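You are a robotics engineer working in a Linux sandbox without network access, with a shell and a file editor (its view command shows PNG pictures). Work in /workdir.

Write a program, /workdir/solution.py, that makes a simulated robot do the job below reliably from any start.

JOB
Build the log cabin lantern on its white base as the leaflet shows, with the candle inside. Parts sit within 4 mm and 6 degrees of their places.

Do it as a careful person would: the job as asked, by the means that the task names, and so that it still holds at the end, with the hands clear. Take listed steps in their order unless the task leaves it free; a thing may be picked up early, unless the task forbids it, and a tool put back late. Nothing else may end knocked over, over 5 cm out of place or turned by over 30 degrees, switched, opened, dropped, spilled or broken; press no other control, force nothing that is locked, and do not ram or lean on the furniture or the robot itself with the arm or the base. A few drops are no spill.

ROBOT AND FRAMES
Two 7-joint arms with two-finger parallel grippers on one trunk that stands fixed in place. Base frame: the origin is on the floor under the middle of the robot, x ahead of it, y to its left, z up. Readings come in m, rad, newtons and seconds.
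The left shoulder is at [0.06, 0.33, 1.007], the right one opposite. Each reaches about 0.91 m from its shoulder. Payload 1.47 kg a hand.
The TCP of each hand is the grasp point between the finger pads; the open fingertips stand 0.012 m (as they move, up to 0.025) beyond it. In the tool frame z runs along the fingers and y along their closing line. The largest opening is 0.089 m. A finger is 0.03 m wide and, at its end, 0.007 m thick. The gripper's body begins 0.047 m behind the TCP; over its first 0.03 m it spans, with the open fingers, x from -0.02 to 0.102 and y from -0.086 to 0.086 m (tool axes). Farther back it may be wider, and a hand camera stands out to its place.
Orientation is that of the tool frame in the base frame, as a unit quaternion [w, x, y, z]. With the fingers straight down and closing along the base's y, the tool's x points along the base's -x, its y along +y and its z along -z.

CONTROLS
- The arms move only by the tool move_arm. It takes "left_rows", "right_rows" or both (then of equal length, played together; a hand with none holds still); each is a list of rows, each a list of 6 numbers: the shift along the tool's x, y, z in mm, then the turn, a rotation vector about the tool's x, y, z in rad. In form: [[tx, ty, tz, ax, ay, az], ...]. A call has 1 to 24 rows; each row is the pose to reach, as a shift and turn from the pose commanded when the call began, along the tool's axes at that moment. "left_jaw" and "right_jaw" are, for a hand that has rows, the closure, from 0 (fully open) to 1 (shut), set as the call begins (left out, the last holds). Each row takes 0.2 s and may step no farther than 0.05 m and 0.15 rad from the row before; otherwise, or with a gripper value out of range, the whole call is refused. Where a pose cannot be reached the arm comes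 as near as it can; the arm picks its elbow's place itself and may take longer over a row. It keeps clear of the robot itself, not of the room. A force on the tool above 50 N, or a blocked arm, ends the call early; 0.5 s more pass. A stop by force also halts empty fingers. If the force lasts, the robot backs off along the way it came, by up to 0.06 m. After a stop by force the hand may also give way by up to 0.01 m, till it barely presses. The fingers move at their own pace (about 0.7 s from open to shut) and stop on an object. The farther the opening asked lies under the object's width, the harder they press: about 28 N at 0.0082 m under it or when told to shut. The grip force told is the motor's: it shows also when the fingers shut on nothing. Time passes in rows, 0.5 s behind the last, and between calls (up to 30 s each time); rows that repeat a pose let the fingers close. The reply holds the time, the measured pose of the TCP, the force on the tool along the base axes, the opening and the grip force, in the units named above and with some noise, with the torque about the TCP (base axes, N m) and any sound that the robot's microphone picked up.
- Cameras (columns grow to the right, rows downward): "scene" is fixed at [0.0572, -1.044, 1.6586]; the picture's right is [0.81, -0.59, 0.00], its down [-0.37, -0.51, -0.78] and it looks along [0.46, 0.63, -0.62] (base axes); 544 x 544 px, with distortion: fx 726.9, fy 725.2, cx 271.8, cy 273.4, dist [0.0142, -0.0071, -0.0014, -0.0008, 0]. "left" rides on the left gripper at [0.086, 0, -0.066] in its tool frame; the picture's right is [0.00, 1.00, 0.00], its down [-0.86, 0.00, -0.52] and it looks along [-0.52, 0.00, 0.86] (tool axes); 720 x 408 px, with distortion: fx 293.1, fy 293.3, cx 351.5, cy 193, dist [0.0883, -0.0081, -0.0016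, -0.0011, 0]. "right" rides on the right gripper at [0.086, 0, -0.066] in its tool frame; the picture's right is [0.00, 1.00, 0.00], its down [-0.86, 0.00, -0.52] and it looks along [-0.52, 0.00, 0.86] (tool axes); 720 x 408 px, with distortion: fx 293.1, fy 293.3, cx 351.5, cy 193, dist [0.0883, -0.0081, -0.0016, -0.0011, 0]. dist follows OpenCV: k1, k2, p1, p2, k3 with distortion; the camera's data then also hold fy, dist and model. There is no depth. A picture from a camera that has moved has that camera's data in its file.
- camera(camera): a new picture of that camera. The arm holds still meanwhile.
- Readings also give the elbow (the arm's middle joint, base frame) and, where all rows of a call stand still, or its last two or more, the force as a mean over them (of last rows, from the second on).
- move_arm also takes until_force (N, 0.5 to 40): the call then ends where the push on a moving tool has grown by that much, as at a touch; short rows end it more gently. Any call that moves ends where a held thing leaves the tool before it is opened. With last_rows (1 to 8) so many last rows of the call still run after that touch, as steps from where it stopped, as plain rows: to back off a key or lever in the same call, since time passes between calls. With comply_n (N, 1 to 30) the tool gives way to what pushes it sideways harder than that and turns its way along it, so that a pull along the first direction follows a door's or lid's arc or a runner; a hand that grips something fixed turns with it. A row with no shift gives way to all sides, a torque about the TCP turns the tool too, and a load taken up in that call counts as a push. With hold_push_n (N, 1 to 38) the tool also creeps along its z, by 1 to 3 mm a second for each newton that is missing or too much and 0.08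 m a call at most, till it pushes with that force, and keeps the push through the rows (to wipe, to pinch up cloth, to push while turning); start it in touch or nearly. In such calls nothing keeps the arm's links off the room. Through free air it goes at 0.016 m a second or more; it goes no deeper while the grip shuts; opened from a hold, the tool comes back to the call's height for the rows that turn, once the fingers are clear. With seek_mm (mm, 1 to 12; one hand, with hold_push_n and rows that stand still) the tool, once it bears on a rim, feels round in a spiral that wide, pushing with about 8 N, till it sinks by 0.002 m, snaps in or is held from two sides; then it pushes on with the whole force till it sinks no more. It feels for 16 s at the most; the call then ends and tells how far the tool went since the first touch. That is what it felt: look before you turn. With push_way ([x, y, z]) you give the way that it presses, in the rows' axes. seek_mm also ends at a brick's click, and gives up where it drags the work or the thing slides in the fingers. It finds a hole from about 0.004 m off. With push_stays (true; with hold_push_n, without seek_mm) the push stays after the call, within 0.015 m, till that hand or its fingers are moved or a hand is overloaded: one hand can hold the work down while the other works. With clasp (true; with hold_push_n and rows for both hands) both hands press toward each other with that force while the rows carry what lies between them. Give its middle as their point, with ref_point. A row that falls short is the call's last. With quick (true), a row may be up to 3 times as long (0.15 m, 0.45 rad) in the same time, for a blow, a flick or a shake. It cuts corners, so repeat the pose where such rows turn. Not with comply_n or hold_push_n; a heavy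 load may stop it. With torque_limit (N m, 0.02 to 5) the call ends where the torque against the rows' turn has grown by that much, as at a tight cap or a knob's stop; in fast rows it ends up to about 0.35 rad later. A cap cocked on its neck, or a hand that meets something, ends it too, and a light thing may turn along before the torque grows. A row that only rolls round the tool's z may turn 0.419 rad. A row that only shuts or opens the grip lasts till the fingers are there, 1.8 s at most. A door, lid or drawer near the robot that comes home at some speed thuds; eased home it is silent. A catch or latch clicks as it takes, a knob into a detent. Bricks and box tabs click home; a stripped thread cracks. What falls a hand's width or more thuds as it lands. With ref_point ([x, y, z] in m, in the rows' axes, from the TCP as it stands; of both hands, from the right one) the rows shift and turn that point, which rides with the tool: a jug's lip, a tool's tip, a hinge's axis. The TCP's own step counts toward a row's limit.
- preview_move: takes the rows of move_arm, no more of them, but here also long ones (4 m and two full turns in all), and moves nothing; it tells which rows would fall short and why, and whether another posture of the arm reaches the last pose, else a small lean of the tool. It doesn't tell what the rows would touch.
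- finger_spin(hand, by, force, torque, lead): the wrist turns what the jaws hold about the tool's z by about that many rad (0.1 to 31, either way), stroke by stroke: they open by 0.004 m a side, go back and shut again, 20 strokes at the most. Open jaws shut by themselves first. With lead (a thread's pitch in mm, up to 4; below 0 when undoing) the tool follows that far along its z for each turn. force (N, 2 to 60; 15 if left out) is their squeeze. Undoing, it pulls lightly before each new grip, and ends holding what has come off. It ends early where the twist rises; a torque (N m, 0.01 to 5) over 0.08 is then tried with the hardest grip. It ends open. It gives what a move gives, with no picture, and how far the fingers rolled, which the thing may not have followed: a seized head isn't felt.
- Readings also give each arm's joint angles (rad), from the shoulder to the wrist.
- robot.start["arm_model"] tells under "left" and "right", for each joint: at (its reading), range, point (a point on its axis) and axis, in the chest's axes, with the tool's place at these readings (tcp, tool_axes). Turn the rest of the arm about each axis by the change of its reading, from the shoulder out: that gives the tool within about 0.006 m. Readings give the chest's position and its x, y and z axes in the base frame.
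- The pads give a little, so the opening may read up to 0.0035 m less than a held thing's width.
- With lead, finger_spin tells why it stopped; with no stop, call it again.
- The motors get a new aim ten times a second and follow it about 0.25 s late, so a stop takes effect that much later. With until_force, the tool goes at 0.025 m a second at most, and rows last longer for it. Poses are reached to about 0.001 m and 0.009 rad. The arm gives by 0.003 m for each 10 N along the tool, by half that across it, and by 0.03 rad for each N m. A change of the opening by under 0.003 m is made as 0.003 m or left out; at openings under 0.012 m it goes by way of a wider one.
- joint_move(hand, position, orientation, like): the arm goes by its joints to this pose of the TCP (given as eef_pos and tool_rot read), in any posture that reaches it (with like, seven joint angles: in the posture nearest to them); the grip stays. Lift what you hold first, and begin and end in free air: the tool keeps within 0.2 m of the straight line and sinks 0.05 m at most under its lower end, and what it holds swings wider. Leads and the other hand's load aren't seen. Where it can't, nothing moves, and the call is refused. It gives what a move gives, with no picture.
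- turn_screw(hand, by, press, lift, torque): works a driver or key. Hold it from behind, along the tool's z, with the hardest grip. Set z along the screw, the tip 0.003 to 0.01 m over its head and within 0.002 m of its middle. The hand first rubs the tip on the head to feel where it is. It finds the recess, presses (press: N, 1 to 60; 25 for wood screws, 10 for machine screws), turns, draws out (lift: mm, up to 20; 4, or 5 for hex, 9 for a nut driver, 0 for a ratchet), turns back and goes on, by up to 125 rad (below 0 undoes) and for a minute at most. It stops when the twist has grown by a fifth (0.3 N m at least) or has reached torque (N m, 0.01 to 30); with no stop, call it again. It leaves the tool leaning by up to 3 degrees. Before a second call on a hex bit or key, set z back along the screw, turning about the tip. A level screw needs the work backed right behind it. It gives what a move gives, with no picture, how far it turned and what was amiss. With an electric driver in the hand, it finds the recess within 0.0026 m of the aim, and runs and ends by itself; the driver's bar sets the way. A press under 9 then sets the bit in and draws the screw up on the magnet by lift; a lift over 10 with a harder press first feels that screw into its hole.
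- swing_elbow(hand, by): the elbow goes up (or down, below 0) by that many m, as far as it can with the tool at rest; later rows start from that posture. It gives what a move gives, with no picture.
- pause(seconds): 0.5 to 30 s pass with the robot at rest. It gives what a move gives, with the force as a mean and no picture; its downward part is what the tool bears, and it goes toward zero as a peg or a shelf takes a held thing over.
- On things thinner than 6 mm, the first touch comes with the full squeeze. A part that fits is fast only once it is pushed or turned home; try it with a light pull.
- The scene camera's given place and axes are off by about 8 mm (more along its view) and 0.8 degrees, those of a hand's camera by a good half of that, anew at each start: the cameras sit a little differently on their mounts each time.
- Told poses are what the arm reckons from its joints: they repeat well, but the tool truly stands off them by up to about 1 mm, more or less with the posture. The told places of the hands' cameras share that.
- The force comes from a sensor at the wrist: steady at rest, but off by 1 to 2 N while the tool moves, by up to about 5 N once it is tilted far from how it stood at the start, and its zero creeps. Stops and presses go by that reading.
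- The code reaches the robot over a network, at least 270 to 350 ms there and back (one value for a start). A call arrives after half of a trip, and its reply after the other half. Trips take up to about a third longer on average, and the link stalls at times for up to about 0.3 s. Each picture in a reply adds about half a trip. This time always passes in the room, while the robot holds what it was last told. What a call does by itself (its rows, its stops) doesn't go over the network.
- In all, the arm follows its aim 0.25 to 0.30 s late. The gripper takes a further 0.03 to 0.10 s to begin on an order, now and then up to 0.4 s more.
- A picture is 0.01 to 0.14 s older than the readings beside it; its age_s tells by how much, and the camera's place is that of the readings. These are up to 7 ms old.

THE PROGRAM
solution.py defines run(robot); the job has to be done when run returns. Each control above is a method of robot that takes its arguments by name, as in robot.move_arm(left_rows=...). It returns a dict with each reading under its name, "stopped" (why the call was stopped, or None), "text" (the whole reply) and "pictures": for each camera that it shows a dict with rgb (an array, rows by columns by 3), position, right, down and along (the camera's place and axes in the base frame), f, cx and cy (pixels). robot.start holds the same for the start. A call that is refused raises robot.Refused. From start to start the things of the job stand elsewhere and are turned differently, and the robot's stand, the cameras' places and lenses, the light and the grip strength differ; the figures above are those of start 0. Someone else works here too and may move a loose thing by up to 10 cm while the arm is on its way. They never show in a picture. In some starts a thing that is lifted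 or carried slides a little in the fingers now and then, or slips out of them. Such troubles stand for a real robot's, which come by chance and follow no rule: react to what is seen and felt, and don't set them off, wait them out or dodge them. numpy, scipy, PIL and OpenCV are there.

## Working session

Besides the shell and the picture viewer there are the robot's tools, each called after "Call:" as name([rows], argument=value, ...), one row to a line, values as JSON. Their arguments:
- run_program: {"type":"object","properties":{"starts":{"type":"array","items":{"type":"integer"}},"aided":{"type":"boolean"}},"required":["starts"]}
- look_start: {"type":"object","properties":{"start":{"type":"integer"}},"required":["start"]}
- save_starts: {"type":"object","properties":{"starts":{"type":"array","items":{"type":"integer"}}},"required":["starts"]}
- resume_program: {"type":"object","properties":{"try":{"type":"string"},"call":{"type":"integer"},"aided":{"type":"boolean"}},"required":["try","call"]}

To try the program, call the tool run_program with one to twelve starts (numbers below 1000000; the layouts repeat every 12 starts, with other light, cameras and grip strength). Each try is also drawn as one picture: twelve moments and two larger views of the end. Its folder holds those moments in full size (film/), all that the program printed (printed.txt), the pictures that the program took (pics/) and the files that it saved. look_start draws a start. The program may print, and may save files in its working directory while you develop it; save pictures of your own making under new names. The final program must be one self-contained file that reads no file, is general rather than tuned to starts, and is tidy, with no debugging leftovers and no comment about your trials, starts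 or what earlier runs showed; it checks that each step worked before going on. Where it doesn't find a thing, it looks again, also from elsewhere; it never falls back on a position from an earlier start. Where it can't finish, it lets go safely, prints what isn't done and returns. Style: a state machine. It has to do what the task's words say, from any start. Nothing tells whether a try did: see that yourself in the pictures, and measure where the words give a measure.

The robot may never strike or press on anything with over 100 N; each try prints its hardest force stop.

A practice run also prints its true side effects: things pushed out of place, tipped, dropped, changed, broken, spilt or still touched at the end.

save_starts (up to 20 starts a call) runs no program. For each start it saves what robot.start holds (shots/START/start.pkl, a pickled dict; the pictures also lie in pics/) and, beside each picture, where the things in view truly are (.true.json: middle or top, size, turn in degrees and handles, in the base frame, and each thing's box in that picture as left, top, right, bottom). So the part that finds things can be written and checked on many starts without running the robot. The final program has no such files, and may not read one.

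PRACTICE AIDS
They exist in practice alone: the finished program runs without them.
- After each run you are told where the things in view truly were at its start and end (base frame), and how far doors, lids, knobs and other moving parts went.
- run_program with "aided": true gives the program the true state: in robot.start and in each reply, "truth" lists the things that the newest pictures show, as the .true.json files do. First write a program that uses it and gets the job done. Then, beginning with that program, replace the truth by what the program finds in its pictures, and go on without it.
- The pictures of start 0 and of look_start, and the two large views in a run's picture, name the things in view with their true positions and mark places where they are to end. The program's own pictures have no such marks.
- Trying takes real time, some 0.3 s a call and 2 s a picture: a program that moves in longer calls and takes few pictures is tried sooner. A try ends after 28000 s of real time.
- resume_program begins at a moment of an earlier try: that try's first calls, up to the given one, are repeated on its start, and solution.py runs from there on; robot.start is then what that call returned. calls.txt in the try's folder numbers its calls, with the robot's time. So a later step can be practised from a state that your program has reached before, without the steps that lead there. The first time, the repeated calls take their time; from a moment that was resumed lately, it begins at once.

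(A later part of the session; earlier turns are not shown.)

```bash
cd /workdir && ls && ls src && wc -l src/* && cat mk.sh && ls runs 2>/dev/null | tail -20
```

```text
dev
mk.sh
pics
runs
shots
solution.py
src
start0
w
a_geometry.py
b_parts.py
c_holds.py
d_chain.py
e_picture.py
f_search.py
g_arm.py
h_plan.py
i_job.py
   220 src/a_geometry.py
   137 src/b_parts.py
   164 src/c_holds.py
   123 src/d_chain.py
   243 src/e_picture.py
   352 src/f_search.py
    84 src/g_arm.py
   332 src/h_plan.py
   645 src/i_job.py
  2300 total
#!/bin/bash
cd /workdir; if [ "$1" = final ]; then cat src/*.py > solution.py; else cat src/*.py dev/hooks.py $1 > solution.py; fi; python3 -c "import ast;ast.parse(open('solution.py').read())"
019_start1
019_start10
019_start11
019_start9
020_start24
020_start25
020_start27
020_start29
020_start30
020_start33
020_start34
020_start35
021_start24
021_start26
021_start28
021_start29
021_start30
021_start31
021_start32
021_start34
```

```bash
cd /workdir && cat src/a_geometry.py src/b_parts.py
```

```text
import itertools
from collections import Counter
from dataclasses import dataclass
from functools import cached_property, lru_cache

import cv2
import numpy as np
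from scipy import ndimage
from scipy.spatial import ConvexHull
from scipy.spatial.transform import Rotation

# --------------------------------------------------------------------------------------
# Poses (4 x 4 matrices; all lengths in this program are in mm)
# --------------------------------------------------------------------------------------

EX, EY, EZ = np.eye(3)


def unit(v):
    return v / np.maximum(np.linalg.norm(v, axis=-1, keepdims=True), 1e-12)


def pose(position=(0, 0, 0), rotation=None):
    result = np.eye(4)
    result[:3, 3] = position
    if rotation is not None:
        result[:3, :3] = rotation
    return result


def turn(axis, degrees):
    return pose(rotation=cv2.Rodrigues(np.radians(degrees) * np.asarray(axis, float))[0])


def inverse(t):
    return pose(-t[:3, :3].T @ t[:3, 3], t[:3, :3].T)


def apply(t, points):
    return points @ t[:3, :3].T + t[:3, 3]


def to_twist(t):
    """A pose as its shift (mm) and its rotation vector (rad)."""
    return np.r_[t[:3, 3], Rotation.from_matrix(t[:3, :3]).as_rotvec()]


def from_twist(twist):
    return pose(twist[:3], cv2.Rodrigues(np.array(twist[3:], float))[0])


def from_twists(twists):
    result = np.tile(np.eye(4), (len(twists), 1, 1))
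    result[:, :3, :3], result[:, :3, 3] = Rotation.from_rotvec(twists[:, 3:]).as_matrix(), twists[:, :3]
    return result


def spread(shift, degrees):
    """Sizes of a twist's six parts, from mm and degrees (one number or three of each)."""
    return np.r_[np.broadcast_to(shift, 3), np.radians(np.broadcast_to(degrees, 3))]


def between(a, b, share):
    return a @ from_twist(share * to_twist(inverse(a) @ b))


def apart(a, b):
    """Distance (mm) and angle (degrees) between two poses."""
    cosine = (np.sum(a[:3, :3] * b[:3, :3]) - 1) / 2
    return np.linalg.norm(a[:3, 3] - b[:3, 3]), np.degrees(np.arccos(np.clip(cosine, -1, 1)))


def shifted(t, by):
    return pose(by) @ t


def heading(t):
    return np.degrees(np.arctan2(t[1, 0], t[0, 0]))


# --------------------------------------------------------------------------------------
# Shapes: unions of convex solids, with the edges that a camera can see on them
# --------------------------------------------------------------------------------------

MAT, WHITE, PALE, DARK, RED, GREEN, CREAM, GREY, BLACK = range(9)


class Solid:
    """The convex hull of some points, in one colour."""

    def __init__(self, points, colour):
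        points = np.asarray(points, float)
        hull = ConvexHull(points)
        _, first, face = np.unique(np.round(hull.equations, 4) + 0.0, axis=0,
                                   return_index=True, return_inverse=True)
        face = face.ravel()
        self.colour = colour
        self.corners = points[hull.vertices]
        self.normals, self.offsets = hull.equations[first, :3], hull.equations[first, 3]
        self.middle = (self.corners.min(0) + self.corners.max(0)) / 2
        self.radius = np.linalg.norm(self.corners - self.middle, axis=1).max()
        self._points, self._hull, self._face = points, hull, face

    def edges(self):
        """Each edge's two ends and the normals of the two faces that meet there."""
        hull, face = self._hull, self._face
        return [(*self._points[np.delete(hull.simplices[i], k)], *self.normals[face[[i, j]]])
                for i, beside in enumerate(hull.neighbors) for k, j in enumerate(beside)
                if j > i and face[i] != face[j]]

    def scatter(self, area, chance):
        """Points all over the surface, one for each such area, beside their normals."""
        a, b, c = self._points[self._hull.simplices].transpose(1, 0, 2)
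        sizes = np.linalg.norm(np.cross(b - a, c - a), axis=1) / 2
        i = np.searchsorted(np.cumsum(sizes), np.arange(area / 2, sizes.sum(), area))
        u, v = np.sort(chance.random((2, len(i), 1)), axis=0)
        return np.c_[u * a[i] + (v - u) * b[i] + (1 - v) * c[i], self.normals[self._face[i]]]

    def distance(self, points):
        """Signed distance of points from the solid (a little short beside its edges)."""
        return (points @ self.normals.T + self.offsets).max(-1)

    def entry(self, eye, rays, skin=0.0):
        """Where each ray from the eye enters the solid, in ray lengths (inf where it misses)."""
        rate = rays @ self.normals.T
        rate[np.abs(rate) < 1e-9] = 1e-9
        cut = -(self.normals @ eye + self.offsets - skin) / rate
        near = np.where(rate < 0, cut, -np.inf).max(1)
        far = np.where(rate > 0, cut, np.inf).min(1)
        return np.where((near < far) & (far > 0), near, np.inf)


class Shape:
    """Solids, and marks (closed lines on a face, each with that face's normal).
    Of a rounded shape only the contour shows.

    Its edge points and skin points are shuffled, so the first few of them are a fair sample.
    """

    SPACING = 2.0
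    SHARP = np.cos(np.radians(35))

    def __init__(self, solids, marks=(), rounded=False):
        self.solids = solids
        self.corners = np.vstack([s.corners for s in solids])
        self.middle = (self.corners.min(0) + self.corners.max(0)) / 2
        self.radius = np.linalg.norm(self.corners - self.middle, axis=1).max()
        rows = [self._true_edges(solid) for solid in solids]
        for line, normal in marks:
            samples = self._sample([(a, b, normal, normal) for a, b in zip(line, np.roll(line, 1, 0))])
            rows.append(np.c_[samples, np.ones(len(samples)), np.full(len(samples), BLACK)])
        chance = np.random.default_rng(0)
        rows = chance.permutation(np.vstack(rows))
        self.points, self.tangents, self.left, self.right = np.split(rows[:, :12], 4, axis=1)
        self.sharp, self.edge_colours = (rows[:, 12] > 0) & (not rounded), rows[:, 13].astype(int)
        rows = []
        for solid in solids:
            skin = solid.scatter(max(3, self.radius / 10), chance)
            bare = self.distance(skin[:, :3] + 0.3 * skin[:, 3:]) > 0.1
            rows.append(np.c_[skin, np.full(len(skin), solid.colour)][bare])
        rows = chance.permutation(np.vstack(rows))
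        self.skin, self.facing, self.colours = rows[:, :3], rows[:, 3:6], rows[:, 6].astype(int)
        self.colour = np.bincount(self.colours).argmax()
        self.cloud = np.vstack([self.corners, self.points[self.sharp][::2], self.skin[::2]])

    def _sample(self, edges):
        rows = []
        for a, b, left, right in edges:
            count = max(1, round(np.linalg.norm(b - a) / self.SPACING))
            points = a + np.outer((np.arange(count) + 0.5) / count, b - a)
            rows.append(np.c_[points, np.tile(np.r_[unit(b - a), left, right], (count, 1))])
        return np.vstack(rows)

    def _true_edges(self, solid):
        """The solid's edges, less those that a neighbour buries or continues flush."""
        rows = self._sample(solid.edges())
        points, left, right = rows[:, :3], rows[:, 6:9], rows[:, 9:12]
        sharp = np.sum(left * right, 1) < self.SHARP
        others = [s for s in self.solids if s is not solid]
        kin = [s for s in others if s.colour == solid.colour]

        def filled(way, among):
            probes = points + 0.25 * unit(way)
            return np.any([s.distance(probes) < 0 for s in among] + [np.zeros(len(points), bool)], axis=0)

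        outside = filled(left + right, others)
        flush = (filled(left - 0.4 * right, kin) | filled(right - 0.4 * left, kin)) & ~outside
        buried = filled(left - right, others) & filled(right - left, others) & outside
        keep = np.where(sharp, ~flush & ~buried, ~outside)
        return np.c_[rows, sharp, np.full(len(rows), solid.colour)][keep]

    def distance(self, points):
        return np.min([s.distance(points) for s in self.solids], axis=0)


def box(x, y, z):
    return np.array(list(itertools.product(x, y, z)), float)


def rounded_box(x, y, z, radius):
    angles = np.radians([0, 30, 60, 90])
    ball = radius * np.array([(np.cos(a) * np.cos(b), np.sin(a) * np.cos(b), np.sin(b))
                              for a in angles for b in angles[:3]] + [(0, 0, 1)])
    signs = box(*[(-1, 1)] * 3)
    return np.vstack([corner + sign * (ball - radius) for corner, sign in zip(box(x, y, z), signs)])


def circle(radius, z, at=(0, 0), sides=32):
    a = np.arange(sides) * 2 * np.pi / sides
    return np.c_[at[0] + radius * np.cos(a), at[1] + radius * np.sin(a), np.full(sides, z)]


def turned(profile, at=(0, 0), sides=32):
    """Points of a round body from its (radius, z) profile."""
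    return np.vstack([circle(radius, z, at, sides) for radius, z in profile])


def prism(profile, half):
    """Points of a slab with this (x, z) profile."""
    return np.array([(x, y, z) for x, z in profile for y in (-half, half)], float)


# --------------------------------------------------------------------------------------
# The kit. A part's frame lies at the middle of its underside, x along its length, z up
# --------------------------------------------------------------------------------------

COURSE = 10.8
LOG_RADIUS = 11.4
CABIN = pose((-25, 0, 16))


def log_solids(length, notches, colour, place, low=-COURSE, high=COURSE):
    cuts = [-length / 2, *(n + side * 12.15 for n in (-notches, notches) for side in (-1, 1)), length / 2]
    solids = []
    for i, ends in enumerate(zip(cuts, cuts[1:])):
        bottom, top = (max(low, -COURSE / 2), COURSE / 2) if i % 2 else (low, high)
        angles = np.linspace(*np.arcsin(np.array([bottom, top]) / LOG_RADIUS), int((top - bottom) / 1.6) + 2)
        points = [(x, side * LOG_RADIUS * np.cos(a), LOG_RADIUS * np.sin(a))
                  for x in ends for side in (-1, 1) for a in angles]
        solids.append(Solid(apply(place, np.array(points)), colour))
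    return solids


def peg(at, z):
    return Solid(turned([(4, z), (4, z + 12), (2.5, z + 14)], at, 16), PALE)


def base_shape():
    solids = [Solid(rounded_box((-145, 145), (-84.8, 84.8), (0, 16), 3), WHITE),
              Solid(apply(CABIN, turned([(23.1, 0), (23.1, 4.8)])), WHITE)]
    for side in (-1, 1):
        solids += log_solids(150, 50, DARK, CABIN @ pose((70 * side, 0, 0)) @ turn(EZ, 90), 0, 10.5)
        solids.append(peg((115, 48 * side), 16))
    return Shape(solids, [(apply(CABIN, circle(20.6, 4.8)), EZ)])


def gable_shape():
    profiles = [[(-37.75, 0), (37.75, 0), (-37.75, 5.4), (37.75, 5.4)],
                [(-9.6, 5.4), (9.6, 5.4), (-9.6, 54.6), (9.6, 54.6)]]
    for half in ([(62.25, 0), (86, 0), (62.25, 5.4), (86, 5.4)],
                 [(9.6, 5.4), (80, 5.4), (80, 20.5), (9.6, 66.3)],
                 [(80, 5.4), (86, 5.4), (86, 24.8), (83.3, 26.4), (80, 20.5)]):
        profiles += [half, [(-x, z) for x, z in half]]
    window = np.array([(-13.1, 0, 17.3), (13.1, 0, 17.3), (13.1, 0, 43.5), (-13.1, 0, 43.5)])
    return Shape([Solid(prism(profile, 11.1), RED) for profile in profiles],
                 [(window + 11.1 * side * EY, side * EY) for side in (-1, 1)])


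def ridge_shape():
    blocks = [box((-97.8, 97.8), (-9, 9), (3.2, 25.3))]
    blocks += [box(x, (-9, 9), (0, 3.2)) for x in ((-97.8, -82.5), (-57.5, 57.5), (82.5, 97.8))]
    return Shape([Solid(block, DARK) for block in blocks] + [peg((0, 0), 25.3)])


def board_shape():
    cleat = prism([(46, 0), (56.5, 0), (57.5, 7.1), (46, 7.1)], 22)
    return Shape([Solid(box((-99.9, 99.9), (-40.2, 40.2), (7.1, 12.7)), GREEN),
                  Solid(rounded_box((-69.8, 69.8), (-7, 7), (10.7, 23), 1.5), WHITE),
                  Solid(cleat, PALE), Solid(cleat * [-1, 1, 1], PALE)])


def tree_shape():
    tiers = ([(21, 16), (21, 25), (14, 32)], [(14, 32), (17, 36), (17, 45), (11, 53)],
             [(11, 53), (13, 56), (13, 63), (1.2, 82)])
    trunk = Solid(turned([(13, 0), (13, 16)]), DARK)
    return Shape([trunk] + [Solid(turned(tier), GREEN) for tier in tiers], rounded=True)


def leaflet_shape():
    sheet = apply(turn(EY, 30), box((0, 3), (-210, 210), (0, 297)))
    return Shape([Solid(sheet, CREAM), Solid(box((5, 150), (-210, 210), (0, 3)), CREAM)])


@lru_cache(maxsize=None)
def shape_of(kind):
    axis = pose((0, 0, COURSE))
    return {
        "base": base_shape, "gable": gable_shape, "ridge": ridge_shape, "board": board_shape,
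        "tree": tree_shape, "leaflet": leaflet_shape,
        "dark log": lambda: Shape(log_solids(189.8, 70, DARK, axis)),
        "pale log": lambda: Shape(log_solids(189.8, 70, PALE, axis)),
        "short log": lambda: Shape(log_solids(149.8, 50, PALE, axis)),
        "candle": lambda: Shape([Solid(turned([(19, 0), (19, 18)]), CREAM),
                                 Solid(turned([(2, 18), (4.5, 24), (1, 36)], sides=12), PALE)]),
        "chimney": lambda: Shape([Solid(turned([(12, 0), (12, 30)]), GREY),
                                  Solid(turned([(14.3, 30), (14.3, 36)]), GREY),
                                  Solid(turned([(7, 35), (7, 36.3)]), BLACK)]),
    }[kind]()


@lru_cache(maxsize=None)
def rests_of(kind):
    """The ways in which a part can lie on a level top, as poses over that top."""
    shape = shape_of(kind)
    hull, centre = Solid(shape.corners, MAT), shape.skin.mean(0)
    heights = -(hull.normals @ centre + hull.offsets)
    steady = hull.distance(centre + heights[:, None] * hull.normals) < 0.05
    return np.array([pose(height * EZ, Rotation.align_vectors([-EZ], [normal])[0].as_matrix()) @ pose(-centre)
                     for normal, height in zip(hull.normals[steady], heights[steady])])


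class Guess:
    """A pose that pictures can improve, kept relative to whatever carries it.

    With `nominal`, each fit draws it toward that value instead of toward its last one.
    """

    def __init__(self, local=np.eye(4), carrier=None, nominal=None):
        self.local, self.carrier, self.nominal = local, carrier, nominal

    @property
    def pose(self):
        return self.local if self.carrier is None else self.carrier.pose @ self.local

    @property
    def lineage(self):
        return [self] + (self.carrier.lineage if self.carrier else [])

    def put(self, place):
        self.local = place if self.carrier is None else inverse(self.carrier.pose) @ place

    def ride(self, carrier):
        place, self.carrier, self.nominal = self.pose, carrier, None
        self.put(place)

    def anchor(self):
        self.nominal = self.local


class Thing(Guess):
    def __init__(self, kind, place, shape=None):
        super().__init__(place)
        self.kind, self.shape = kind, shape or shape_of(kind)

    @property
    def middle(self):
        return apply(self.pose, self.shape.middle)
```

```bash
cd /workdir && cat src/c_holds.py src/d_chain.py src/g_arm.py
```

```text
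# --------------------------------------------------------------------------------------
# The leaflet's steps, and the ways to hold each part
# --------------------------------------------------------------------------------------


@dataclass(eq=False)
class Seat:
    """A part's place on the base. `on` are the seats that bear it, `part` is what sits there."""

    kind: str
    local: np.ndarray
    on: list
    part: Thing = None


def leaflet_steps():
    def walls(kind, course, on):
        across = turn(EZ, 90) @ pose(70 * EY) if course % 2 else pose(50 * EY)
        return [Seat(kind, CABIN @ turn(EZ, yaw) @ pose(course * COURSE * EZ) @ across, on) for yaw in (0, 180)]

    steps, below = [[Seat("candle", CABIN, [])]], []
    for number, name in enumerate(["dark log", "short log", "pale log", "short log", "pale log", "gable"]):
        below = walls(name, number, below)
        steps.append(below)
    ridge = [Seat("ridge", CABIN @ pose(105.4 * EZ), below)]
    slope = pose((0, -80, 74.5)) @ turn(EX, 33.05) @ pose((0, 41.6, -7.1))
    boards = [Seat("board", CABIN @ turn(EZ, yaw) @ slope, below) for yaw in (0, 180)]
    trees = [Seat("tree", CABIN @ pose((140, y, 0)), []) for y in (-48, 48)]
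    return steps + [ridge, boards, trees + [Seat("chimney", CABIN @ pose(130.7 * EZ), ridge)]]


ROUND = ("candle", "tree", "chimney")
WAISTS = {"candle": (12, 38, 5.5), "tree": (40.5, 34, 9), "chimney": (33, 28.6, 10)}  # height, width, depth


@lru_cache(maxsize=None)
def symmetries_of(kind):
    """The turns that leave a part looking the same."""
    turns = [turn(EZ, yaw) for yaw in range(0, 360, 15 if kind in ROUND else 180)]
    if kind.endswith("log"):
        turns += [t @ pose(2 * COURSE * EZ) @ turn(EX, 180) for t in turns]
    return np.array(turns)


def nearest_twin(kind, place, to):
    """Of the poses that look like this one, the one that is turned least from another."""
    twins = place @ symmetries_of(kind)
    twin = twins[np.sum(twins[:, :3, :3] * to[:3, :3], axis=(1, 2)).argmax()]
    return twin @ turn(EZ, heading(inverse(twin) @ to)) if kind in ROUND else twin


@lru_cache(maxsize=None)
def pad_point(lean, depth, width):
    """Where a contact lies on the pad (tool frame) when the leaning pad reaches that deep past it."""
    tip = fingertip(width)
    points = box(np.linspace(-15, 15, 61), [0], np.linspace(tip - 28, tip, 57))
    way = turn(EY, -lean)[:3, 2]
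    short = (points @ way).max() - depth - points @ way
    point = points[np.abs(short) < np.abs(short).min() + 0.5].mean(0)
    return point + way * ((points @ way).max() - depth - point @ way)


def pinch(centre, closing, inward, width, depth, leans, cost=0.0, exact=True):
    """Holds round one pair of contacts: (tool in the part's frame, width, cost, fit for a seat)."""
    frame = pose(centre, np.c_[np.cross(closing, inward), closing, inward])
    return [(frame @ turn(EZ, flip) @ turn(EY, lean) @ pose(-pad_point(lean, depth, width)),
             width, cost + 0.5 * (lean / 45) ** 2, exact) for flip in (0, 180) for lean in leans]


def log_holds(kind, rolled):
    """Holds of a log that lies rolled by so many degrees."""
    holds, leans, half = [], range(-60, 61, 10), 75 if kind == "short log" else 95
    for roll in range(-30, 31, 5):
        _, closing, up = turn(EX, roll - rolled)[:3, :3].T
        slant = np.radians(abs(roll))
        depth = (COURSE - 1.5 - (LOG_RADIUS + 10) * np.sin(slant)) / np.cos(slant)
        width = 2 * (COURSE if abs(closing[2]) > 0.96 else LOG_RADIUS)
        for x in range(55 - half, half - 54, 20):
            holds += pinch((x, 0, COURSE), closing, -up, width, round(depth, 1), leans,
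                           (roll / 11) ** 2 + 0.3 * (x / 30) ** 2)
    if rolled % 180 == 0:
        up = turn(EX, rolled)[:3, 2]
        for x in (6.4 - half, half - 6.4):
            holds += pinch((x, 0, COURSE) + 8.5 * up, EX, -up, 12.7, 2.2, leans, 3.0, False)
    return holds


def round_holds(height, width, depth, leans, cost=0.0, exact=True, tilt=0):
    """Holds across an upright round body, from a side that is tilted so many degrees from its top."""
    frames = [turn(EZ, yaw) @ turn(EY, tilt) for yaw in range(0, 360 if tilt % 180 else 180, 15)]
    return [hold for frame in frames
            for hold in pinch(height * EZ, frame[:3, 1], -frame[:3, 2], width, depth, leans, cost, exact)]


def upright_holds(kind):
    leans, all_round = range(-60, 61, 10), range(-180, 180, 15)
    if kind == "gable":
        return [hold for x in (-45, -30, 0, 30, 45)
                for hold in pinch((x, 0, 42 - abs(x) / 3), EY, -EZ, 22.2, 14, all_round, (x / 35) ** 2)]
    if kind == "ridge":
        return [hold for x in (-35, -18, 0, 18, 35)
                for hold in pinch((x, 0, 15), EY, -EZ, 18, 10, leans, 0.3 * (x / 30) ** 2)
                ] + round_holds(32, 8, 5.2, leans, 1.0, False)
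    if kind == "board":
        return [hold for x in (-30, 0, 30)
                for hold in pinch((x, 0, 18), EY, -EZ, 14, 3.8, leans, 0.5 * (x / 30) ** 2)
                ] + [hold for side in (-1, 1) for y in (-15, 0, 15)
                     for hold in pinch((92 * side, y, 9.9), EZ, -side * EX, 5.6, 7, leans, 2 + abs(y) / 30)]
    return round_holds(*WAISTS[kind], range(-120, 121, 10))


def width_between_pads(kind, tool, opening):
    x, y, z = (apply(inverse(tool), shape_of(kind).cloud) - fingertip(opening) * EZ).T
    return 2 * np.abs(y[(np.abs(x) < 16.5) & (z < 1) & (z > -40)]).max(initial=0)


def fallen_holds(kind):
    """Further holds, for a part that lies on its side or on its head."""
    leans, holds = range(-60, 61, 15), []
    if kind in ROUND:
        for height, width in [WAISTS[kind][:2]] + [(20.5, 42), (47, 34)] * (kind == "tree"):
            holds += round_holds(height, width, 7, leans, 0.5, tilt=90)
            holds += round_holds(height, width, 2, leans, 3, tilt=90)
        holds += round_holds(7, {"candle": 38, "tree": 26, "chimney": 24}[kind], 6, leans, 1.0, tilt=180)
        return [hold for hold in holds if abs(width_between_pads(kind, *hold[:2]) - hold[1]) < 1.5]
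    for side in (-1, 1):
        if kind == "gable":
            holds += pinch((0, 0, 33.1), EZ, side * EY, 66.3, 9, leans, 1.0, False)
        elif kind == "ridge":
            holds += [hold for x in (-35, 35) for hold in pinch((x, 0, 12.6), EZ, side * EY, 25.3, 7, leans, 1.0, False)]
            holds += pinch((35 * side, 0, 12), EY, EZ, 18, 8, leans, 1.0, False)
        else:
            holds += pinch((51.5 * side, 0, 3), EY, EZ, 44, 3, leans, 1.5, False)
            holds += pinch((15 * side, 0, 9.9), EY, EZ, 80.4, 6, leans, 1.5, False)
            holds += pinch((0, 32 * side, 9.9), EZ, -side * EY, 5.6, 7, leans, 2.5, False)
    return holds


@lru_cache(maxsize=None)
def holds_of(kind, tipped=0):
    if kind.endswith("log"):
        holds = log_holds(kind, tipped)
    else:
        holds = upright_holds(kind) + (fallen_holds(kind) if tipped else [])
    return Holds(*map(np.array, zip(*holds)))


@dataclass
class Holds:
    tools: np.ndarray
    widths: np.ndarray
    costs: np.ndarray
    exact: np.ndarray

    def only(self, chosen):
        return Holds(self.tools[chosen], self.widths[chosen], self.costs[chosen], self.exact[chosen])


def holds_at(kind, place):
    if kind.endswith("log"):
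        return holds_of(kind, 5 * round(np.degrees(np.arctan2(place[2, 1], place[2, 2])) / 5))
    return holds_of(kind, int(place[2, 2] < 0.8))


# --------------------------------------------------------------------------------------
# The robot's body: the hand's solids and the postures of an arm
# --------------------------------------------------------------------------------------

WIDEST = 88.8
CAMERA = pose((86, 0, -66)) @ turn(EY, -31.08) @ turn(EZ, 90)


def fingertip(opening):
    """How far the fingertips stand beyond the TCP; the fingers swing on links."""
    return np.sqrt(64.7 ** 2 - (opening / 2 - 5.5) ** 2) - 39.7


@lru_cache(maxsize=None)
def hand_solids(opening):
    """The hand in the tool frame; the fingers' six solids come first."""
    tip, y = fingertip(opening), opening / 2
    link = [(y + 2, tip - 38), (y + 17, tip - 43), (y + 36, tip - 57),
            (y + 52 - opening / 10, tip - 62 - opening / 5), (50, -90), (min(y + 2, 20), -52)]
    finger = [box((-15, 15), (y, y + 7), (tip - 40, tip)),
              box((-9, 9), (y + 7, y + 12.5), (tip - 42, tip - 9)),
              np.array([(x, y, z) for x in (-14, 14) for y, z in link])]
    body = np.vstack([box((-x, x), (-y, y), [z]) for x, y, z in
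                      ((22, 42, -47), (28, 53, -60), (35, 53, -120), (39, 44, -160))])
    camera = apply(CAMERA, box((-15, 15), (-15, 15), (-31, 0)))
    bracket = np.vstack([box((28, 40), (-8, 8), (-135, -112)), box((80, 90), (-8, 8), (-95, -84))])
    return [Solid(points, BLACK) for points in
            [part * [1, side, 1] for part in finger for side in (-1, 1)]
            + [body, camera, bracket, box((-57, -28), (-18, 18), (-127, -78)),
               turned([(53, -160), (48, -297)], sides=10)]]


@lru_cache(maxsize=None)
def hand_shape(opening):
    return Shape(hand_solids(opening))


def about_axis(axis, angles):
    return Rotation.from_rotvec(np.outer(angles, axis)).as_matrix()


class Chain:
    """An arm whose joints, at zero readings, alternate between the chest's z and y axes."""

    def __init__(self, model, chest, side):
        self.range, self.side = np.array(model["range"]), side
        self.points, self.axes, carry = [], [], chest
        for point, axis, reading in zip(1000 * np.array(model["point"]), model["axis"], model["at"]):
            self.points.append(apply(carry, point))
            self.axes.append(carry[:3, :3] @ unit(np.array(axis)))
            carry = carry @ pose(point) @ turn(axis, -np.degrees(reading)) @ pose(-point)
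        self.tool = carry @ pose(1000 * np.array(model["tcp"]), np.array(model["tool_axes"]).T)
        self.signs = np.sign(np.sum(self.axes, axis=1))
        self.shoulder = self.points[1]
        self.upper, self.fore = self.points[3] - self.shoulder, self.points[5] - self.points[3]
        self.wrist = apply(inverse(self.tool), self.points[5])
        self.length = np.linalg.norm(self.upper) + np.linalg.norm(self.fore)

    def place(self, joints):
        """The tool's pose, the elbow and the wrist at these joint angles."""
        carry, points = np.eye(4), []
        for point, axis, angle in zip(self.points, self.axes, joints):
            points.append(apply(carry, point))
            carry = carry @ pose(point) @ turn(axis, np.degrees(angle)) @ pose(-point)
        return carry @ self.tool, points[3], points[5]

    def spare(self, tools):
        """About how much farther the arm could stretch than these tool poses need."""
        way = tools[..., :3, 3] + self.wrist[2] * tools[..., :3, 2] - self.shoulder
        along = np.sum(way * tools[..., :3, 2], -1)
        across = np.sqrt(np.maximum(np.sum(way * way, -1) - along ** 2, 0))
        return self.length - np.hypot(along, across - np.hypot(*self.wrist[:2]))

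    def postures(self, tool):
        """Joint angles that reach the pose, with each one's elbow swing and spare length."""
        last = np.tile(np.radians(np.arange(-168, 168.1, 1.5)), 2)
        branch = np.repeat([-1, 1], len(last) // 2)
        hand = tool[:3, :3] @ self.tool[:3, :3].T @ about_axis(EZ, -last)
        way = tool[:3, 3] + hand @ (self.points[5] - self.tool[:3, 3]) - self.shoulder
        span, line = np.linalg.norm(way, axis=1), unit(way)
        a, b = np.linalg.norm(self.upper), np.linalg.norm(self.fore)
        bend = np.arccos(np.clip((span ** 2 - a * a - b * b) / (2 * a * b), -1, 1))
        elbow = bend + np.arctan2(*self.upper[::2]) - np.arctan2(*self.fore[::2])
        slant = np.arctan2(*self.upper[::2]) + np.arctan2(b * np.sin(bend), a + b * np.cos(bend))
        hinge = hand[:, :, 1]
        share = np.sum(hinge * line, 1)
        across = hinge - share[:, None] * line
        cosine = -share / np.tan(elbow - slant) / np.maximum(np.linalg.norm(across, axis=1), 1e-9)
        sine = branch * np.sqrt(np.maximum(1 - cosine ** 2, 0))
        inward = cosine[:, None] * unit(across) + sine[:, None] * np.cross(line, unit(across))
        upper = np.stack([inward, np.cross(line, inward), line], 2) @ about_axis(EY, -slant)
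        wrist = (upper @ about_axis(EY, elbow)).transpose(0, 2, 1) @ hand
        joints = self.signs * np.c_[
            np.arctan2(upper[:, 1, 2], upper[:, 0, 2]), np.arccos(np.clip(upper[:, 2, 2], -1, 1)),
            np.arctan2(upper[:, 2, 1], -upper[:, 2, 0]), elbow, np.arctan2(-wrist[:, 0, 1], wrist[:, 1, 1]),
            np.arctan2(-wrist[:, 2, 0], wrist[:, 2, 2]), last]
        outward = self.side * unit(np.cross(EZ, line))
        swing = np.degrees(np.arctan2(-np.sum(inward * outward, 1), -inward[:, 2] / np.hypot(*line.T[:2])))
        real = (np.abs(cosine) <= 1) & (span < self.length - 3)
        real &= np.all((joints > self.range[:, 0] + 0.1) & (joints < self.range[:, 1] - 0.1), axis=1)
        return joints[real], swing[real], (self.length - span)[real]

    def posture(self, tool, near=None, weight=0.0):
        """The easiest posture for the pose and its strain; (None, inf) where there is none.

        With `near`, the way from those joint angles counts too, by that weight.
        """
        joints, swing, spare = self.postures(tool)
        if not len(joints):
            return None, np.inf
        margin = np.minimum(joints - self.range[:, 0], self.range[:, 1] - joints)
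        strain = ((swing - 30) / 50) ** 2 + stretch(spare) + (np.maximum(0.6 - margin, 0) ** 2).sum(1) * 8
        strain += 15 * np.maximum(0.5 - joints[:, 5], 0) ** 2 + 4 * np.maximum(0.4 - joints[:, 1], 0) ** 2
        strain += np.maximum(np.abs(joints[:, 4]) - 1.8, 0) ** 2
        best = np.argmin(strain if near is None else strain + weight * np.sum((joints - near) ** 2, 1))
        return joints[best], strain[best]


def stretch(spare):
    """The strain of an arm that has so little length to spare."""
    return (np.maximum(30 - spare, 0) / 14) ** 2


# --------------------------------------------------------------------------------------
# An arm
# --------------------------------------------------------------------------------------


def line_of(start, end, step):
    """Poses from just after the start to the end, at most a step (mm) and 7 degrees apart."""
    distance, angle = apart(start, end)
    count = int(max(distance / step, angle / 7)) + 1
    return [between(start, end, (i + 1) / count) for i in range(count)]


class Arm:
    """`tool` is a guess carried by the told pose, so that pictures can correct it."""

    def __init__(self, robot, name):
        start, self.side = robot.start, 1 if name == "left" else -1
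        chest = pose(1000 * np.array(start["chest position"]), np.array(start["chest axes"]).T)
        self.robot, self.name = robot, name
        self.chain = Chain(start["arm_model"][name], chest, self.side)
        self.park = pose((450, 450 * self.side, 980)) @ turn(EX, 180)
        self.tool, self.mount, self.grip = Guess(), Guess(nominal=np.eye(4)), Guess()
        self._read(start)

    def _read(self, reply):
        def reading(name):
            return np.array(reply[f"{self.name}_{name}"], float)

        rotation = Rotation.from_quat(np.roll(reading("tool_rot"), -1)).as_matrix()
        self._stand(pose(1000 * reading("eef_pos"), rotation))
        self.joints, self.force = reading("joint angles"), reading("force")
        self.opening = min(1000 * float(reading("grip_width")), WIDEST)
        return reply["stopped"]

    def _stand(self, told):
        self.tool = self.grip.carrier = Guess(self.tool.local, Guess(told), nominal=np.eye(4))

    def follow(self, poses, opening=None, **options):
        """Takes the tool through the poses. Gives why it was stopped, or None."""
        if opening is not None:
            options[f"{self.name}_jaw"] = float(np.clip(1 - opening / WIDEST, 0, 1))
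        for first in range(0, len(poses), 24):
            rows = [to_twist(inverse(self.tool.pose) @ place).tolist() for place in poses[first:first + 24]]
            stopped = self._read(self.robot.move_arm(**{f"{self.name}_rows": rows}, **options))
            if stopped:
                return stopped
        return None

    def go(self, place, step=20, opening=None, **options):
        return self.follow(line_of(self.tool.pose, place, step), opening, **options)

    def set_opening(self, opening):
        return self.follow([self.tool.pose], opening)

    def swing(self, joints):
        """Goes to a posture by the joints; where that is refused, the tool takes the same way by rows."""
        place = self.chain.place(joints)[0]
        quaternion = np.roll(Rotation.from_matrix(place[:3, :3]).as_quat(), 1)
        try:
            reply = self.robot.joint_move(hand=self.name, position=(place[:3, 3] / 1000).tolist(),
                                          orientation=quaternion.tolist(), like=joints.tolist())
        except self.robot.Refused:
            places = [self.tool.pose] + [self.chain.place(q)[0] for q in np.linspace(self.joints, joints, 9)[1:]]
            return self.follow([p for a, b in zip(places, places[1:]) for p in line_of(a, b, 35)])
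        self.tool = Guess()
        return self._read(reply)

    def look(self, other):
        data = self.robot.camera(camera=self.name)["pictures"][self.name]
        self._stand(told_tool(data))
        forearm = Solid(np.vstack([joint + box(*[(-55, 55)] * 3) for joint in other.chain.place(other.joints)[1:]]), BLACK)
        return Picture(data, self.tool, self.mount, [(self.tool, hand_solids(round(self.opening))[:6]),
                                                     (other.tool, hand_solids(round(other.opening))), (Guess(), [forearm])])

    def body(self):
        return Thing("hand", self.tool.pose, hand_shape(round(self.opening)))

    def view(self, eye, target, yaw):
        """The tool's pose that puts the camera at the eye, looking at the target."""
        along = unit(np.subtract(target, eye))
        right = unit(np.cross(along, turn(EZ, yaw)[:3, 0]))
        return pose(eye, np.c_[right, np.cross(along, right), along]) @ inverse(CAMERA)
```

```bash
cd /workdir && cat src/e_picture.py
```

```text
# --------------------------------------------------------------------------------------
# Pictures, and fitting the parts' edges to them
# --------------------------------------------------------------------------------------

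TABLE = 740.0
WORK_AREA = np.array([(500, -620), (1000, -620), (1000, 560), (500, 560)])
WIDE_REACH = 7  # pixels; farther than this, edges are sought by colour instead of by contrast


def within(points, polygon, margin=0):
    """Which points lie, seen from above, that far inside an anticlockwise convex polygon."""
    outward = unit((np.roll(polygon, -1, 0) - polygon)[:, ::-1] * [1.0, -1.0])
    return np.all(points[..., :2] @ outward.T < np.sum(polygon * outward, 1) - margin, axis=-1)


@lru_cache(maxsize=None)
def pixel_rays(lens, height, width):
    """The rays of every second pixel, in the camera's frame, with z = 1."""
    fx, fy, cx, cy, *distortion = lens
    grid = np.mgrid[0:height:2, 0:width:2][::-1].reshape(2, -1).T.astype(float)
    flat = cv2.undistortPoints(grid[:, None], np.array([[fx, 0, cx], [0, fy, cy], [0, 0, 1]]),
                               np.array(distortion))[:, 0]
    return np.c_[flat, np.ones(len(flat))].reshape((height + 1) // 2, -1, 3)


def told_tool(data):
    """The tool's pose that goes with a hand camera's picture, as the robot reckons it."""
    u, _, v = np.linalg.svd(np.c_[data["right"], data["down"], data["along"]])
    return pose(1000 * np.array(data["position"]), u @ v) @ inverse(CAMERA)


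class Picture:
    """A hand camera's picture.

    `tool` and `mount` are guesses of the hand's pose and of how the camera sits off its
    place on it; `robot` lists (guess, solids) of the robot's parts that may be in view.
    """

    def __init__(self, data, tool, mount, robot):
        self.smooth = cv2.GaussianBlur(data["rgb"].astype(np.float32), (0, 0), 0.6)
        self.size = self.smooth.shape[:2]
        self.lens = (data["f"], data.get("fy", data["f"]), data["cx"], data["cy"], *data.get("dist", [0] * 5))
        self.tool, self.mount, self.robot = tool, mount, robot
        self.odds = None

    @cached_property
    def grain(self):
        """Edge directions as double angles, near full length where the edge is clear."""
        across, down = (cv2.Sobel(self.smooth, -1, *order, scale=1 / 8) for order in ((1, 0), (0, 1)))
        tensor = cv2.GaussianBlur(np.dstack([(across * across).sum(2), (down * down).sum(2),
                                             (across * down).sum(2)]), (0, 0), 0.9)
        xx, yy, xy = tensor.transpose(2, 0, 1)
        return np.dstack([xx - yy, 2 * xy]) / (xx + yy + 60)[..., None]

    @property
    def pose(self):
        return self.tool.pose @ self.mount.local @ CAMERA

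    @property
    def rays(self):
        return pixel_rays(self.lens, *self.size)

    def project(self, points):
        """Pixels of points given in the camera's frame, and which of them are in view."""
        fx, fy, cx, cy, k1, k2, p1, p2, k3 = self.lens
        depth = np.maximum(points[..., 2], 1)
        x, y = points[..., 0] / depth, points[..., 1] / depth
        r = np.minimum(x * x + y * y, 4)
        gain = 1 + r * (k1 + r * (k2 + r * k3))
        u = fx * (x * gain + 2 * p1 * x * y + p2 * (r + 2 * x * x)) + cx
        v = fy * (y * gain + 2 * p2 * x * y + p1 * (r + 2 * y * y)) + cy
        inside = (depth > 20) & (u > 3) & (u < self.size[1] - 4) & (v > 3) & (v < self.size[0] - 4)
        return np.stack([u, v], -1), inside

    def pixels(self, points):
        return self.project(apply(inverse(self.pose), points))

    def ground(self, height):
        """Where the rays of every second pixel meet the level plane at this height."""
        rays = self.rays @ self.pose[:3, :3].T
        return self.pose[:3, 3] + rays * (height - self.pose[2, 3]) / np.minimum(rays[..., 2:], -0.01)

    def read_colours(self, things):
        """Sets the odds (-1 to 1) of each colour at every second pixel, judged against the grey mat."""
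        logs = np.log(cv2.GaussianBlur(self.smooth, (0, 0), 0.8)[::2, ::2] + 4)
        bare = (self.render(things)[1] == MAT) & (np.ptp(logs, axis=2) < 0.3) & (logs[..., 1] > 3.8)
        near, glaring = bare & within(self.ground(TABLE), WORK_AREA), logs[..., 0] > np.log(248)
        logs -= np.median(logs[near if near.sum() > 300 else bare | (bare.sum() < 300)], axis=0)
        red, blue, light = logs[..., 0] - logs[..., 1], logs[..., 2] - logs[..., 1], logs.mean(2)
        red = np.where(glaring, np.maximum(red, -0.55 * blue), red)
        grey = np.minimum(0.11 - np.abs(red), 0.12 - np.abs(blue))
        mat = (bare & (grey > 0) & (np.abs(light) < 0.35)).astype(np.float32)
        lighter = light - cv2.GaussianBlur(light * mat, (0, 0), 14) / (cv2.GaussianBlur(mat, (0, 0), 14) + 0.01)
        brown = red + blue - 0.12 * light
        margins = {MAT: [grey, (0.25 - np.abs(lighter)) / 2],
                   WHITE: [0.15 - np.abs(red), blue + 0.1, (light - 0.3) / 3],
                   PALE: [red - 0.16, -brown, 0.55 - red],
                   DARK: [red - 0.18, brown, 0.62 - red],
                   RED: [red - 0.55, brown],
                   GREEN: [-0.09 - red],
                   CREAM: [red + 0.06, 0.2 - red, -0.06 - blue, (light + 0.35) / 3],
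                   GREY: [grey, np.maximum(lighter - 0.1, -0.03) / 3, (0.65 - light) / 3],
                   BLACK: [(-0.6 - light) / 3]}
        self.odds = np.array([np.clip(np.min(margins[colour], axis=0) / 0.05, -1, 1)
                              for colour in sorted(margins)], np.float32)
        patches = ndimage.label(self.odds[[GREY, CREAM, WHITE]].max(0) > 0)[0]
        self.odds[GREY][(patches > 0) & (np.bincount(patches.ravel())[patches] > 2000)] = -0.2

    def _solids(self, things):
        """Each solid that can hide something, with its pose in the camera's frame, a margin and its owner."""
        into = inverse(self.pose)
        for place, solids, margin, owner in ([(guess.pose, solids, 1.5, -1) for guess, solids in self.robot]
                                             + [(t.pose, t.shape.solids, -0.08, i) for i, t in enumerate(things)]):
            for solid in solids:
                yield solid, into @ place, margin, owner

    def hidden(self, points, things):
        points = apply(inverse(self.pose), points)
        lengths, ways = np.linalg.norm(points, axis=1), unit(points)
        result = np.zeros(len(points), bool)
        for solid, place, margin, _ in self._solids(things):
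            middle = apply(place, solid.middle)
            near = np.flatnonzero(~result & (middle @ middle - (ways @ middle) ** 2 < (solid.radius + 3) ** 2))
            if len(near):
                entry = solid.entry(inverse(place)[:3, 3], ways[near] @ place[:3, :3], margin)
                result[near] = entry < lengths[near] - 0.3
        return result

    def render(self, things):
        """Depth, colour and owner (an index into the things) of what is known, at every second pixel."""
        depth, colour, owner = (np.full(self.rays.shape[:2], value) for value in (np.inf, MAT, -1))
        for solid, place, margin, index in self._solids(things):
            corners = apply(place, solid.corners)
            if corners[:, 2].max() < 10:
                continue
            outline = self.project(corners)[0] / 2
            low, high = (np.clip(v, 0, 9999).astype(int) for v in (outline.min(0) - 9, outline.max(0) + 10))
            window = np.s_[low[1]:high[1], low[0]:high[0]]
            rays = self.rays[window]
            if rays.size:
                entry = solid.entry(inverse(place)[:3, 3], rays.reshape(-1, 3) @ place[:3, :3],
                                    max(margin, 0.6)).reshape(rays.shape[:2])
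                nearer = entry < depth[window]
                depth[window][nearer], colour[window][nearer], owner[window][nearer] = entry[nearer], solid.colour, index
        return depth, colour, owner

    def agreement(self, things):
        """For each thing: the sum of the odds of its colours where it should show, and that area."""
        _, colour, owner = self.render(things)
        shown = (owner >= 0) & (colour != MAT)
        odds = np.take_along_axis(self.odds, colour[None], 0)[0]
        return np.array([np.bincount(owner[shown], weights, len(things)) for weights in (odds[shown], None)])

    def outlines(self, things, others=()):
        """For each thing, the indices of its edge points that should show."""
        found = []
        for thing in things:
            shape = thing.shape
            way = apply(inverse(thing.pose), self.pose[:3, 3]) - shape.points
            left, right = np.sum(way * shape.left, 1), np.sum(way * shape.right, 1)
            index = np.flatnonzero((left * right < 0) | (shape.sharp & (left > 0) & (right > 0)))
            found.append(index[self.pixels(apply(thing.pose, shape.points[index]))[1]])
        points = np.vstack([apply(t.pose, t.shape.points[i]) for t, i in zip(things, found)])
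        hidden = self.hidden(points, [*things, *(t for t in others if t not in things)])
        return [i[~h] for i, h in zip(found, np.split(hidden, np.cumsum([len(i) for i in found])))]

    def match(self, thing, index, reach):
        """Looks across each edge point for the picture's edge.

        Gives the points, how their pixels move across the edge per mm, the offsets found and weights.
        """
        place = thing.pose
        points = apply(place, thing.shape.points[index])
        pixels = self.pixels(points)[0]
        slopes = np.stack([self.pixels(points + 0.1 * axis)[0] - pixels for axis in np.eye(3)], 2) / 0.1
        along = np.einsum("nij,nj->ni", slopes, thing.shape.tangents[index] @ place[:3, :3].T)
        length, along = np.linalg.norm(along, axis=1), unit(along)
        across = along[:, ::-1] * [1, -1]
        slopes = np.einsum("ni,nij->nj", across, slopes)
        steps = np.arange(-reach - 1, reach + 1.01, 0.5)
        line = pixels[:, None] + steps[:, None] * across[:, None]
        if reach > WIDE_REACH:
            contrast = self._colour_drops(thing, index, line, slopes)
        else:
            profile = sum(cv2.remap(self.smooth, (line + k * along[:, None]).astype(np.float32), None,
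                                    cv2.INTER_CUBIC, borderMode=cv2.BORDER_REPLICATE) for k in (-1, 0, 1)) / 3
            contrast = np.linalg.norm(profile[:, 2:] - profile[:, :-2], axis=2)
        steps = steps[2:-2]
        before, here, after = contrast[:, :-2], contrast[:, 1:-1], contrast[:, 2:]
        peaks = np.where((here >= before) & (here > after), np.sqrt(here), 0) * np.exp(-1.2 * (steps / reach) ** 2)
        best = np.arange(len(index)), peaks.argmax(1)
        bow = np.minimum(before[best] - 2 * here[best] + after[best], -1e-6)
        offsets = steps[best[1]] + 0.25 * np.clip((before[best] - after[best]) / bow, -1, 1)
        weights = np.clip((here[best] - 4) / 10, 0, 1) * (peaks[best] > 0) * np.minimum(1, length / 1.5)
        return points, slopes, offsets, weights

    def _colour_drops(self, thing, index, line, slopes):
        """Along lines across a thing's contour: how sharply its own colour ends there, going outward."""
        shape, into = thing.shape, inverse(thing.pose)
        way = apply(into, self.pose[:3, 3]) - shape.points[index]
        contour = np.sum(way * shape.left[index], 1) * np.sum(way * shape.right[index], 1) < 0
        outward = np.sign(np.sum(slopes @ into[:3, :3].T * (shape.left + shape.right)[index], 1)) * contour
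        u, v = np.clip(line / 2 + 0.5, 0, np.array(self.odds.shape[:0:-1]) - 1).astype(int).transpose(2, 0, 1)
        odds = ndimage.gaussian_filter1d(self.odds[shape.edge_colours[index, None], v, u], 4, axis=1)
        return np.maximum(60 * outward[:, None] * (odds[:, :-2] - odds[:, 2:]), 0)


def leverage(frame, points, slopes):
    """How pixels move with a twist of the frame that carries the points."""
    slopes = slopes @ frame[:3, :3]
    return np.c_[slopes, np.cross(apply(inverse(frame), points), slopes)]


def fit(pictures, things, free, reaches=(5, 3, 2, 1.5, 1.5), others=()):
    """Moves the guesses in `free`, each within about its spread, till the things' edges lie on
    the pictures' edges."""
    columns = {guess: 6 * i + np.arange(6) for i, guess in enumerate(free)}
    origins = {guess: inverse(guess.local if guess.nominal is None else guess.nominal) for guess in free}
    prior = np.concatenate(list(free.values())) ** -2.0
    for turn_number, reach in enumerate(reaches):
        if turn_number % 3 == 0:
            outlines = [picture.outlines(things, others) for picture in pictures]
        normal = np.diag(prior)
        pull = -prior * np.concatenate([to_twist(origins[guess] @ guess.local) for guess in free])
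        for picture, indices in zip(pictures, outlines):
            for thing, index in zip(things, indices):
                frames = [(guess, guess.pose, 1) for guess in thing.lineage if guess is not picture.tool]
                frames += [(picture.tool, picture.tool.pose, -1)] * (picture.tool not in thing.lineage)
                frames += [(picture.mount, picture.tool.pose @ picture.mount.local, -1)]
                frames = [entry for entry in frames if entry[0] in free]
                if len(index) < 5 or not frames:
                    continue
                points, slopes, offsets, weights = picture.match(thing, index, reach)
                weights = weights / (1 + (offsets / (0.3 * reach)) ** 2)
                rows = np.hstack([sign * leverage(frame, points, slopes) for _, frame, sign in frames])
                used = np.concatenate([columns[guess] for guess, _, _ in frames])
                normal[np.ix_(used, used)] += rows.T @ (rows * weights[:, None])
                pull[used] += rows.T @ (weights * offsets)
        step = np.linalg.solve(normal, pull)
        for guess in free:
            guess.local = guess.local @ from_twist(step[columns[guess]])
```

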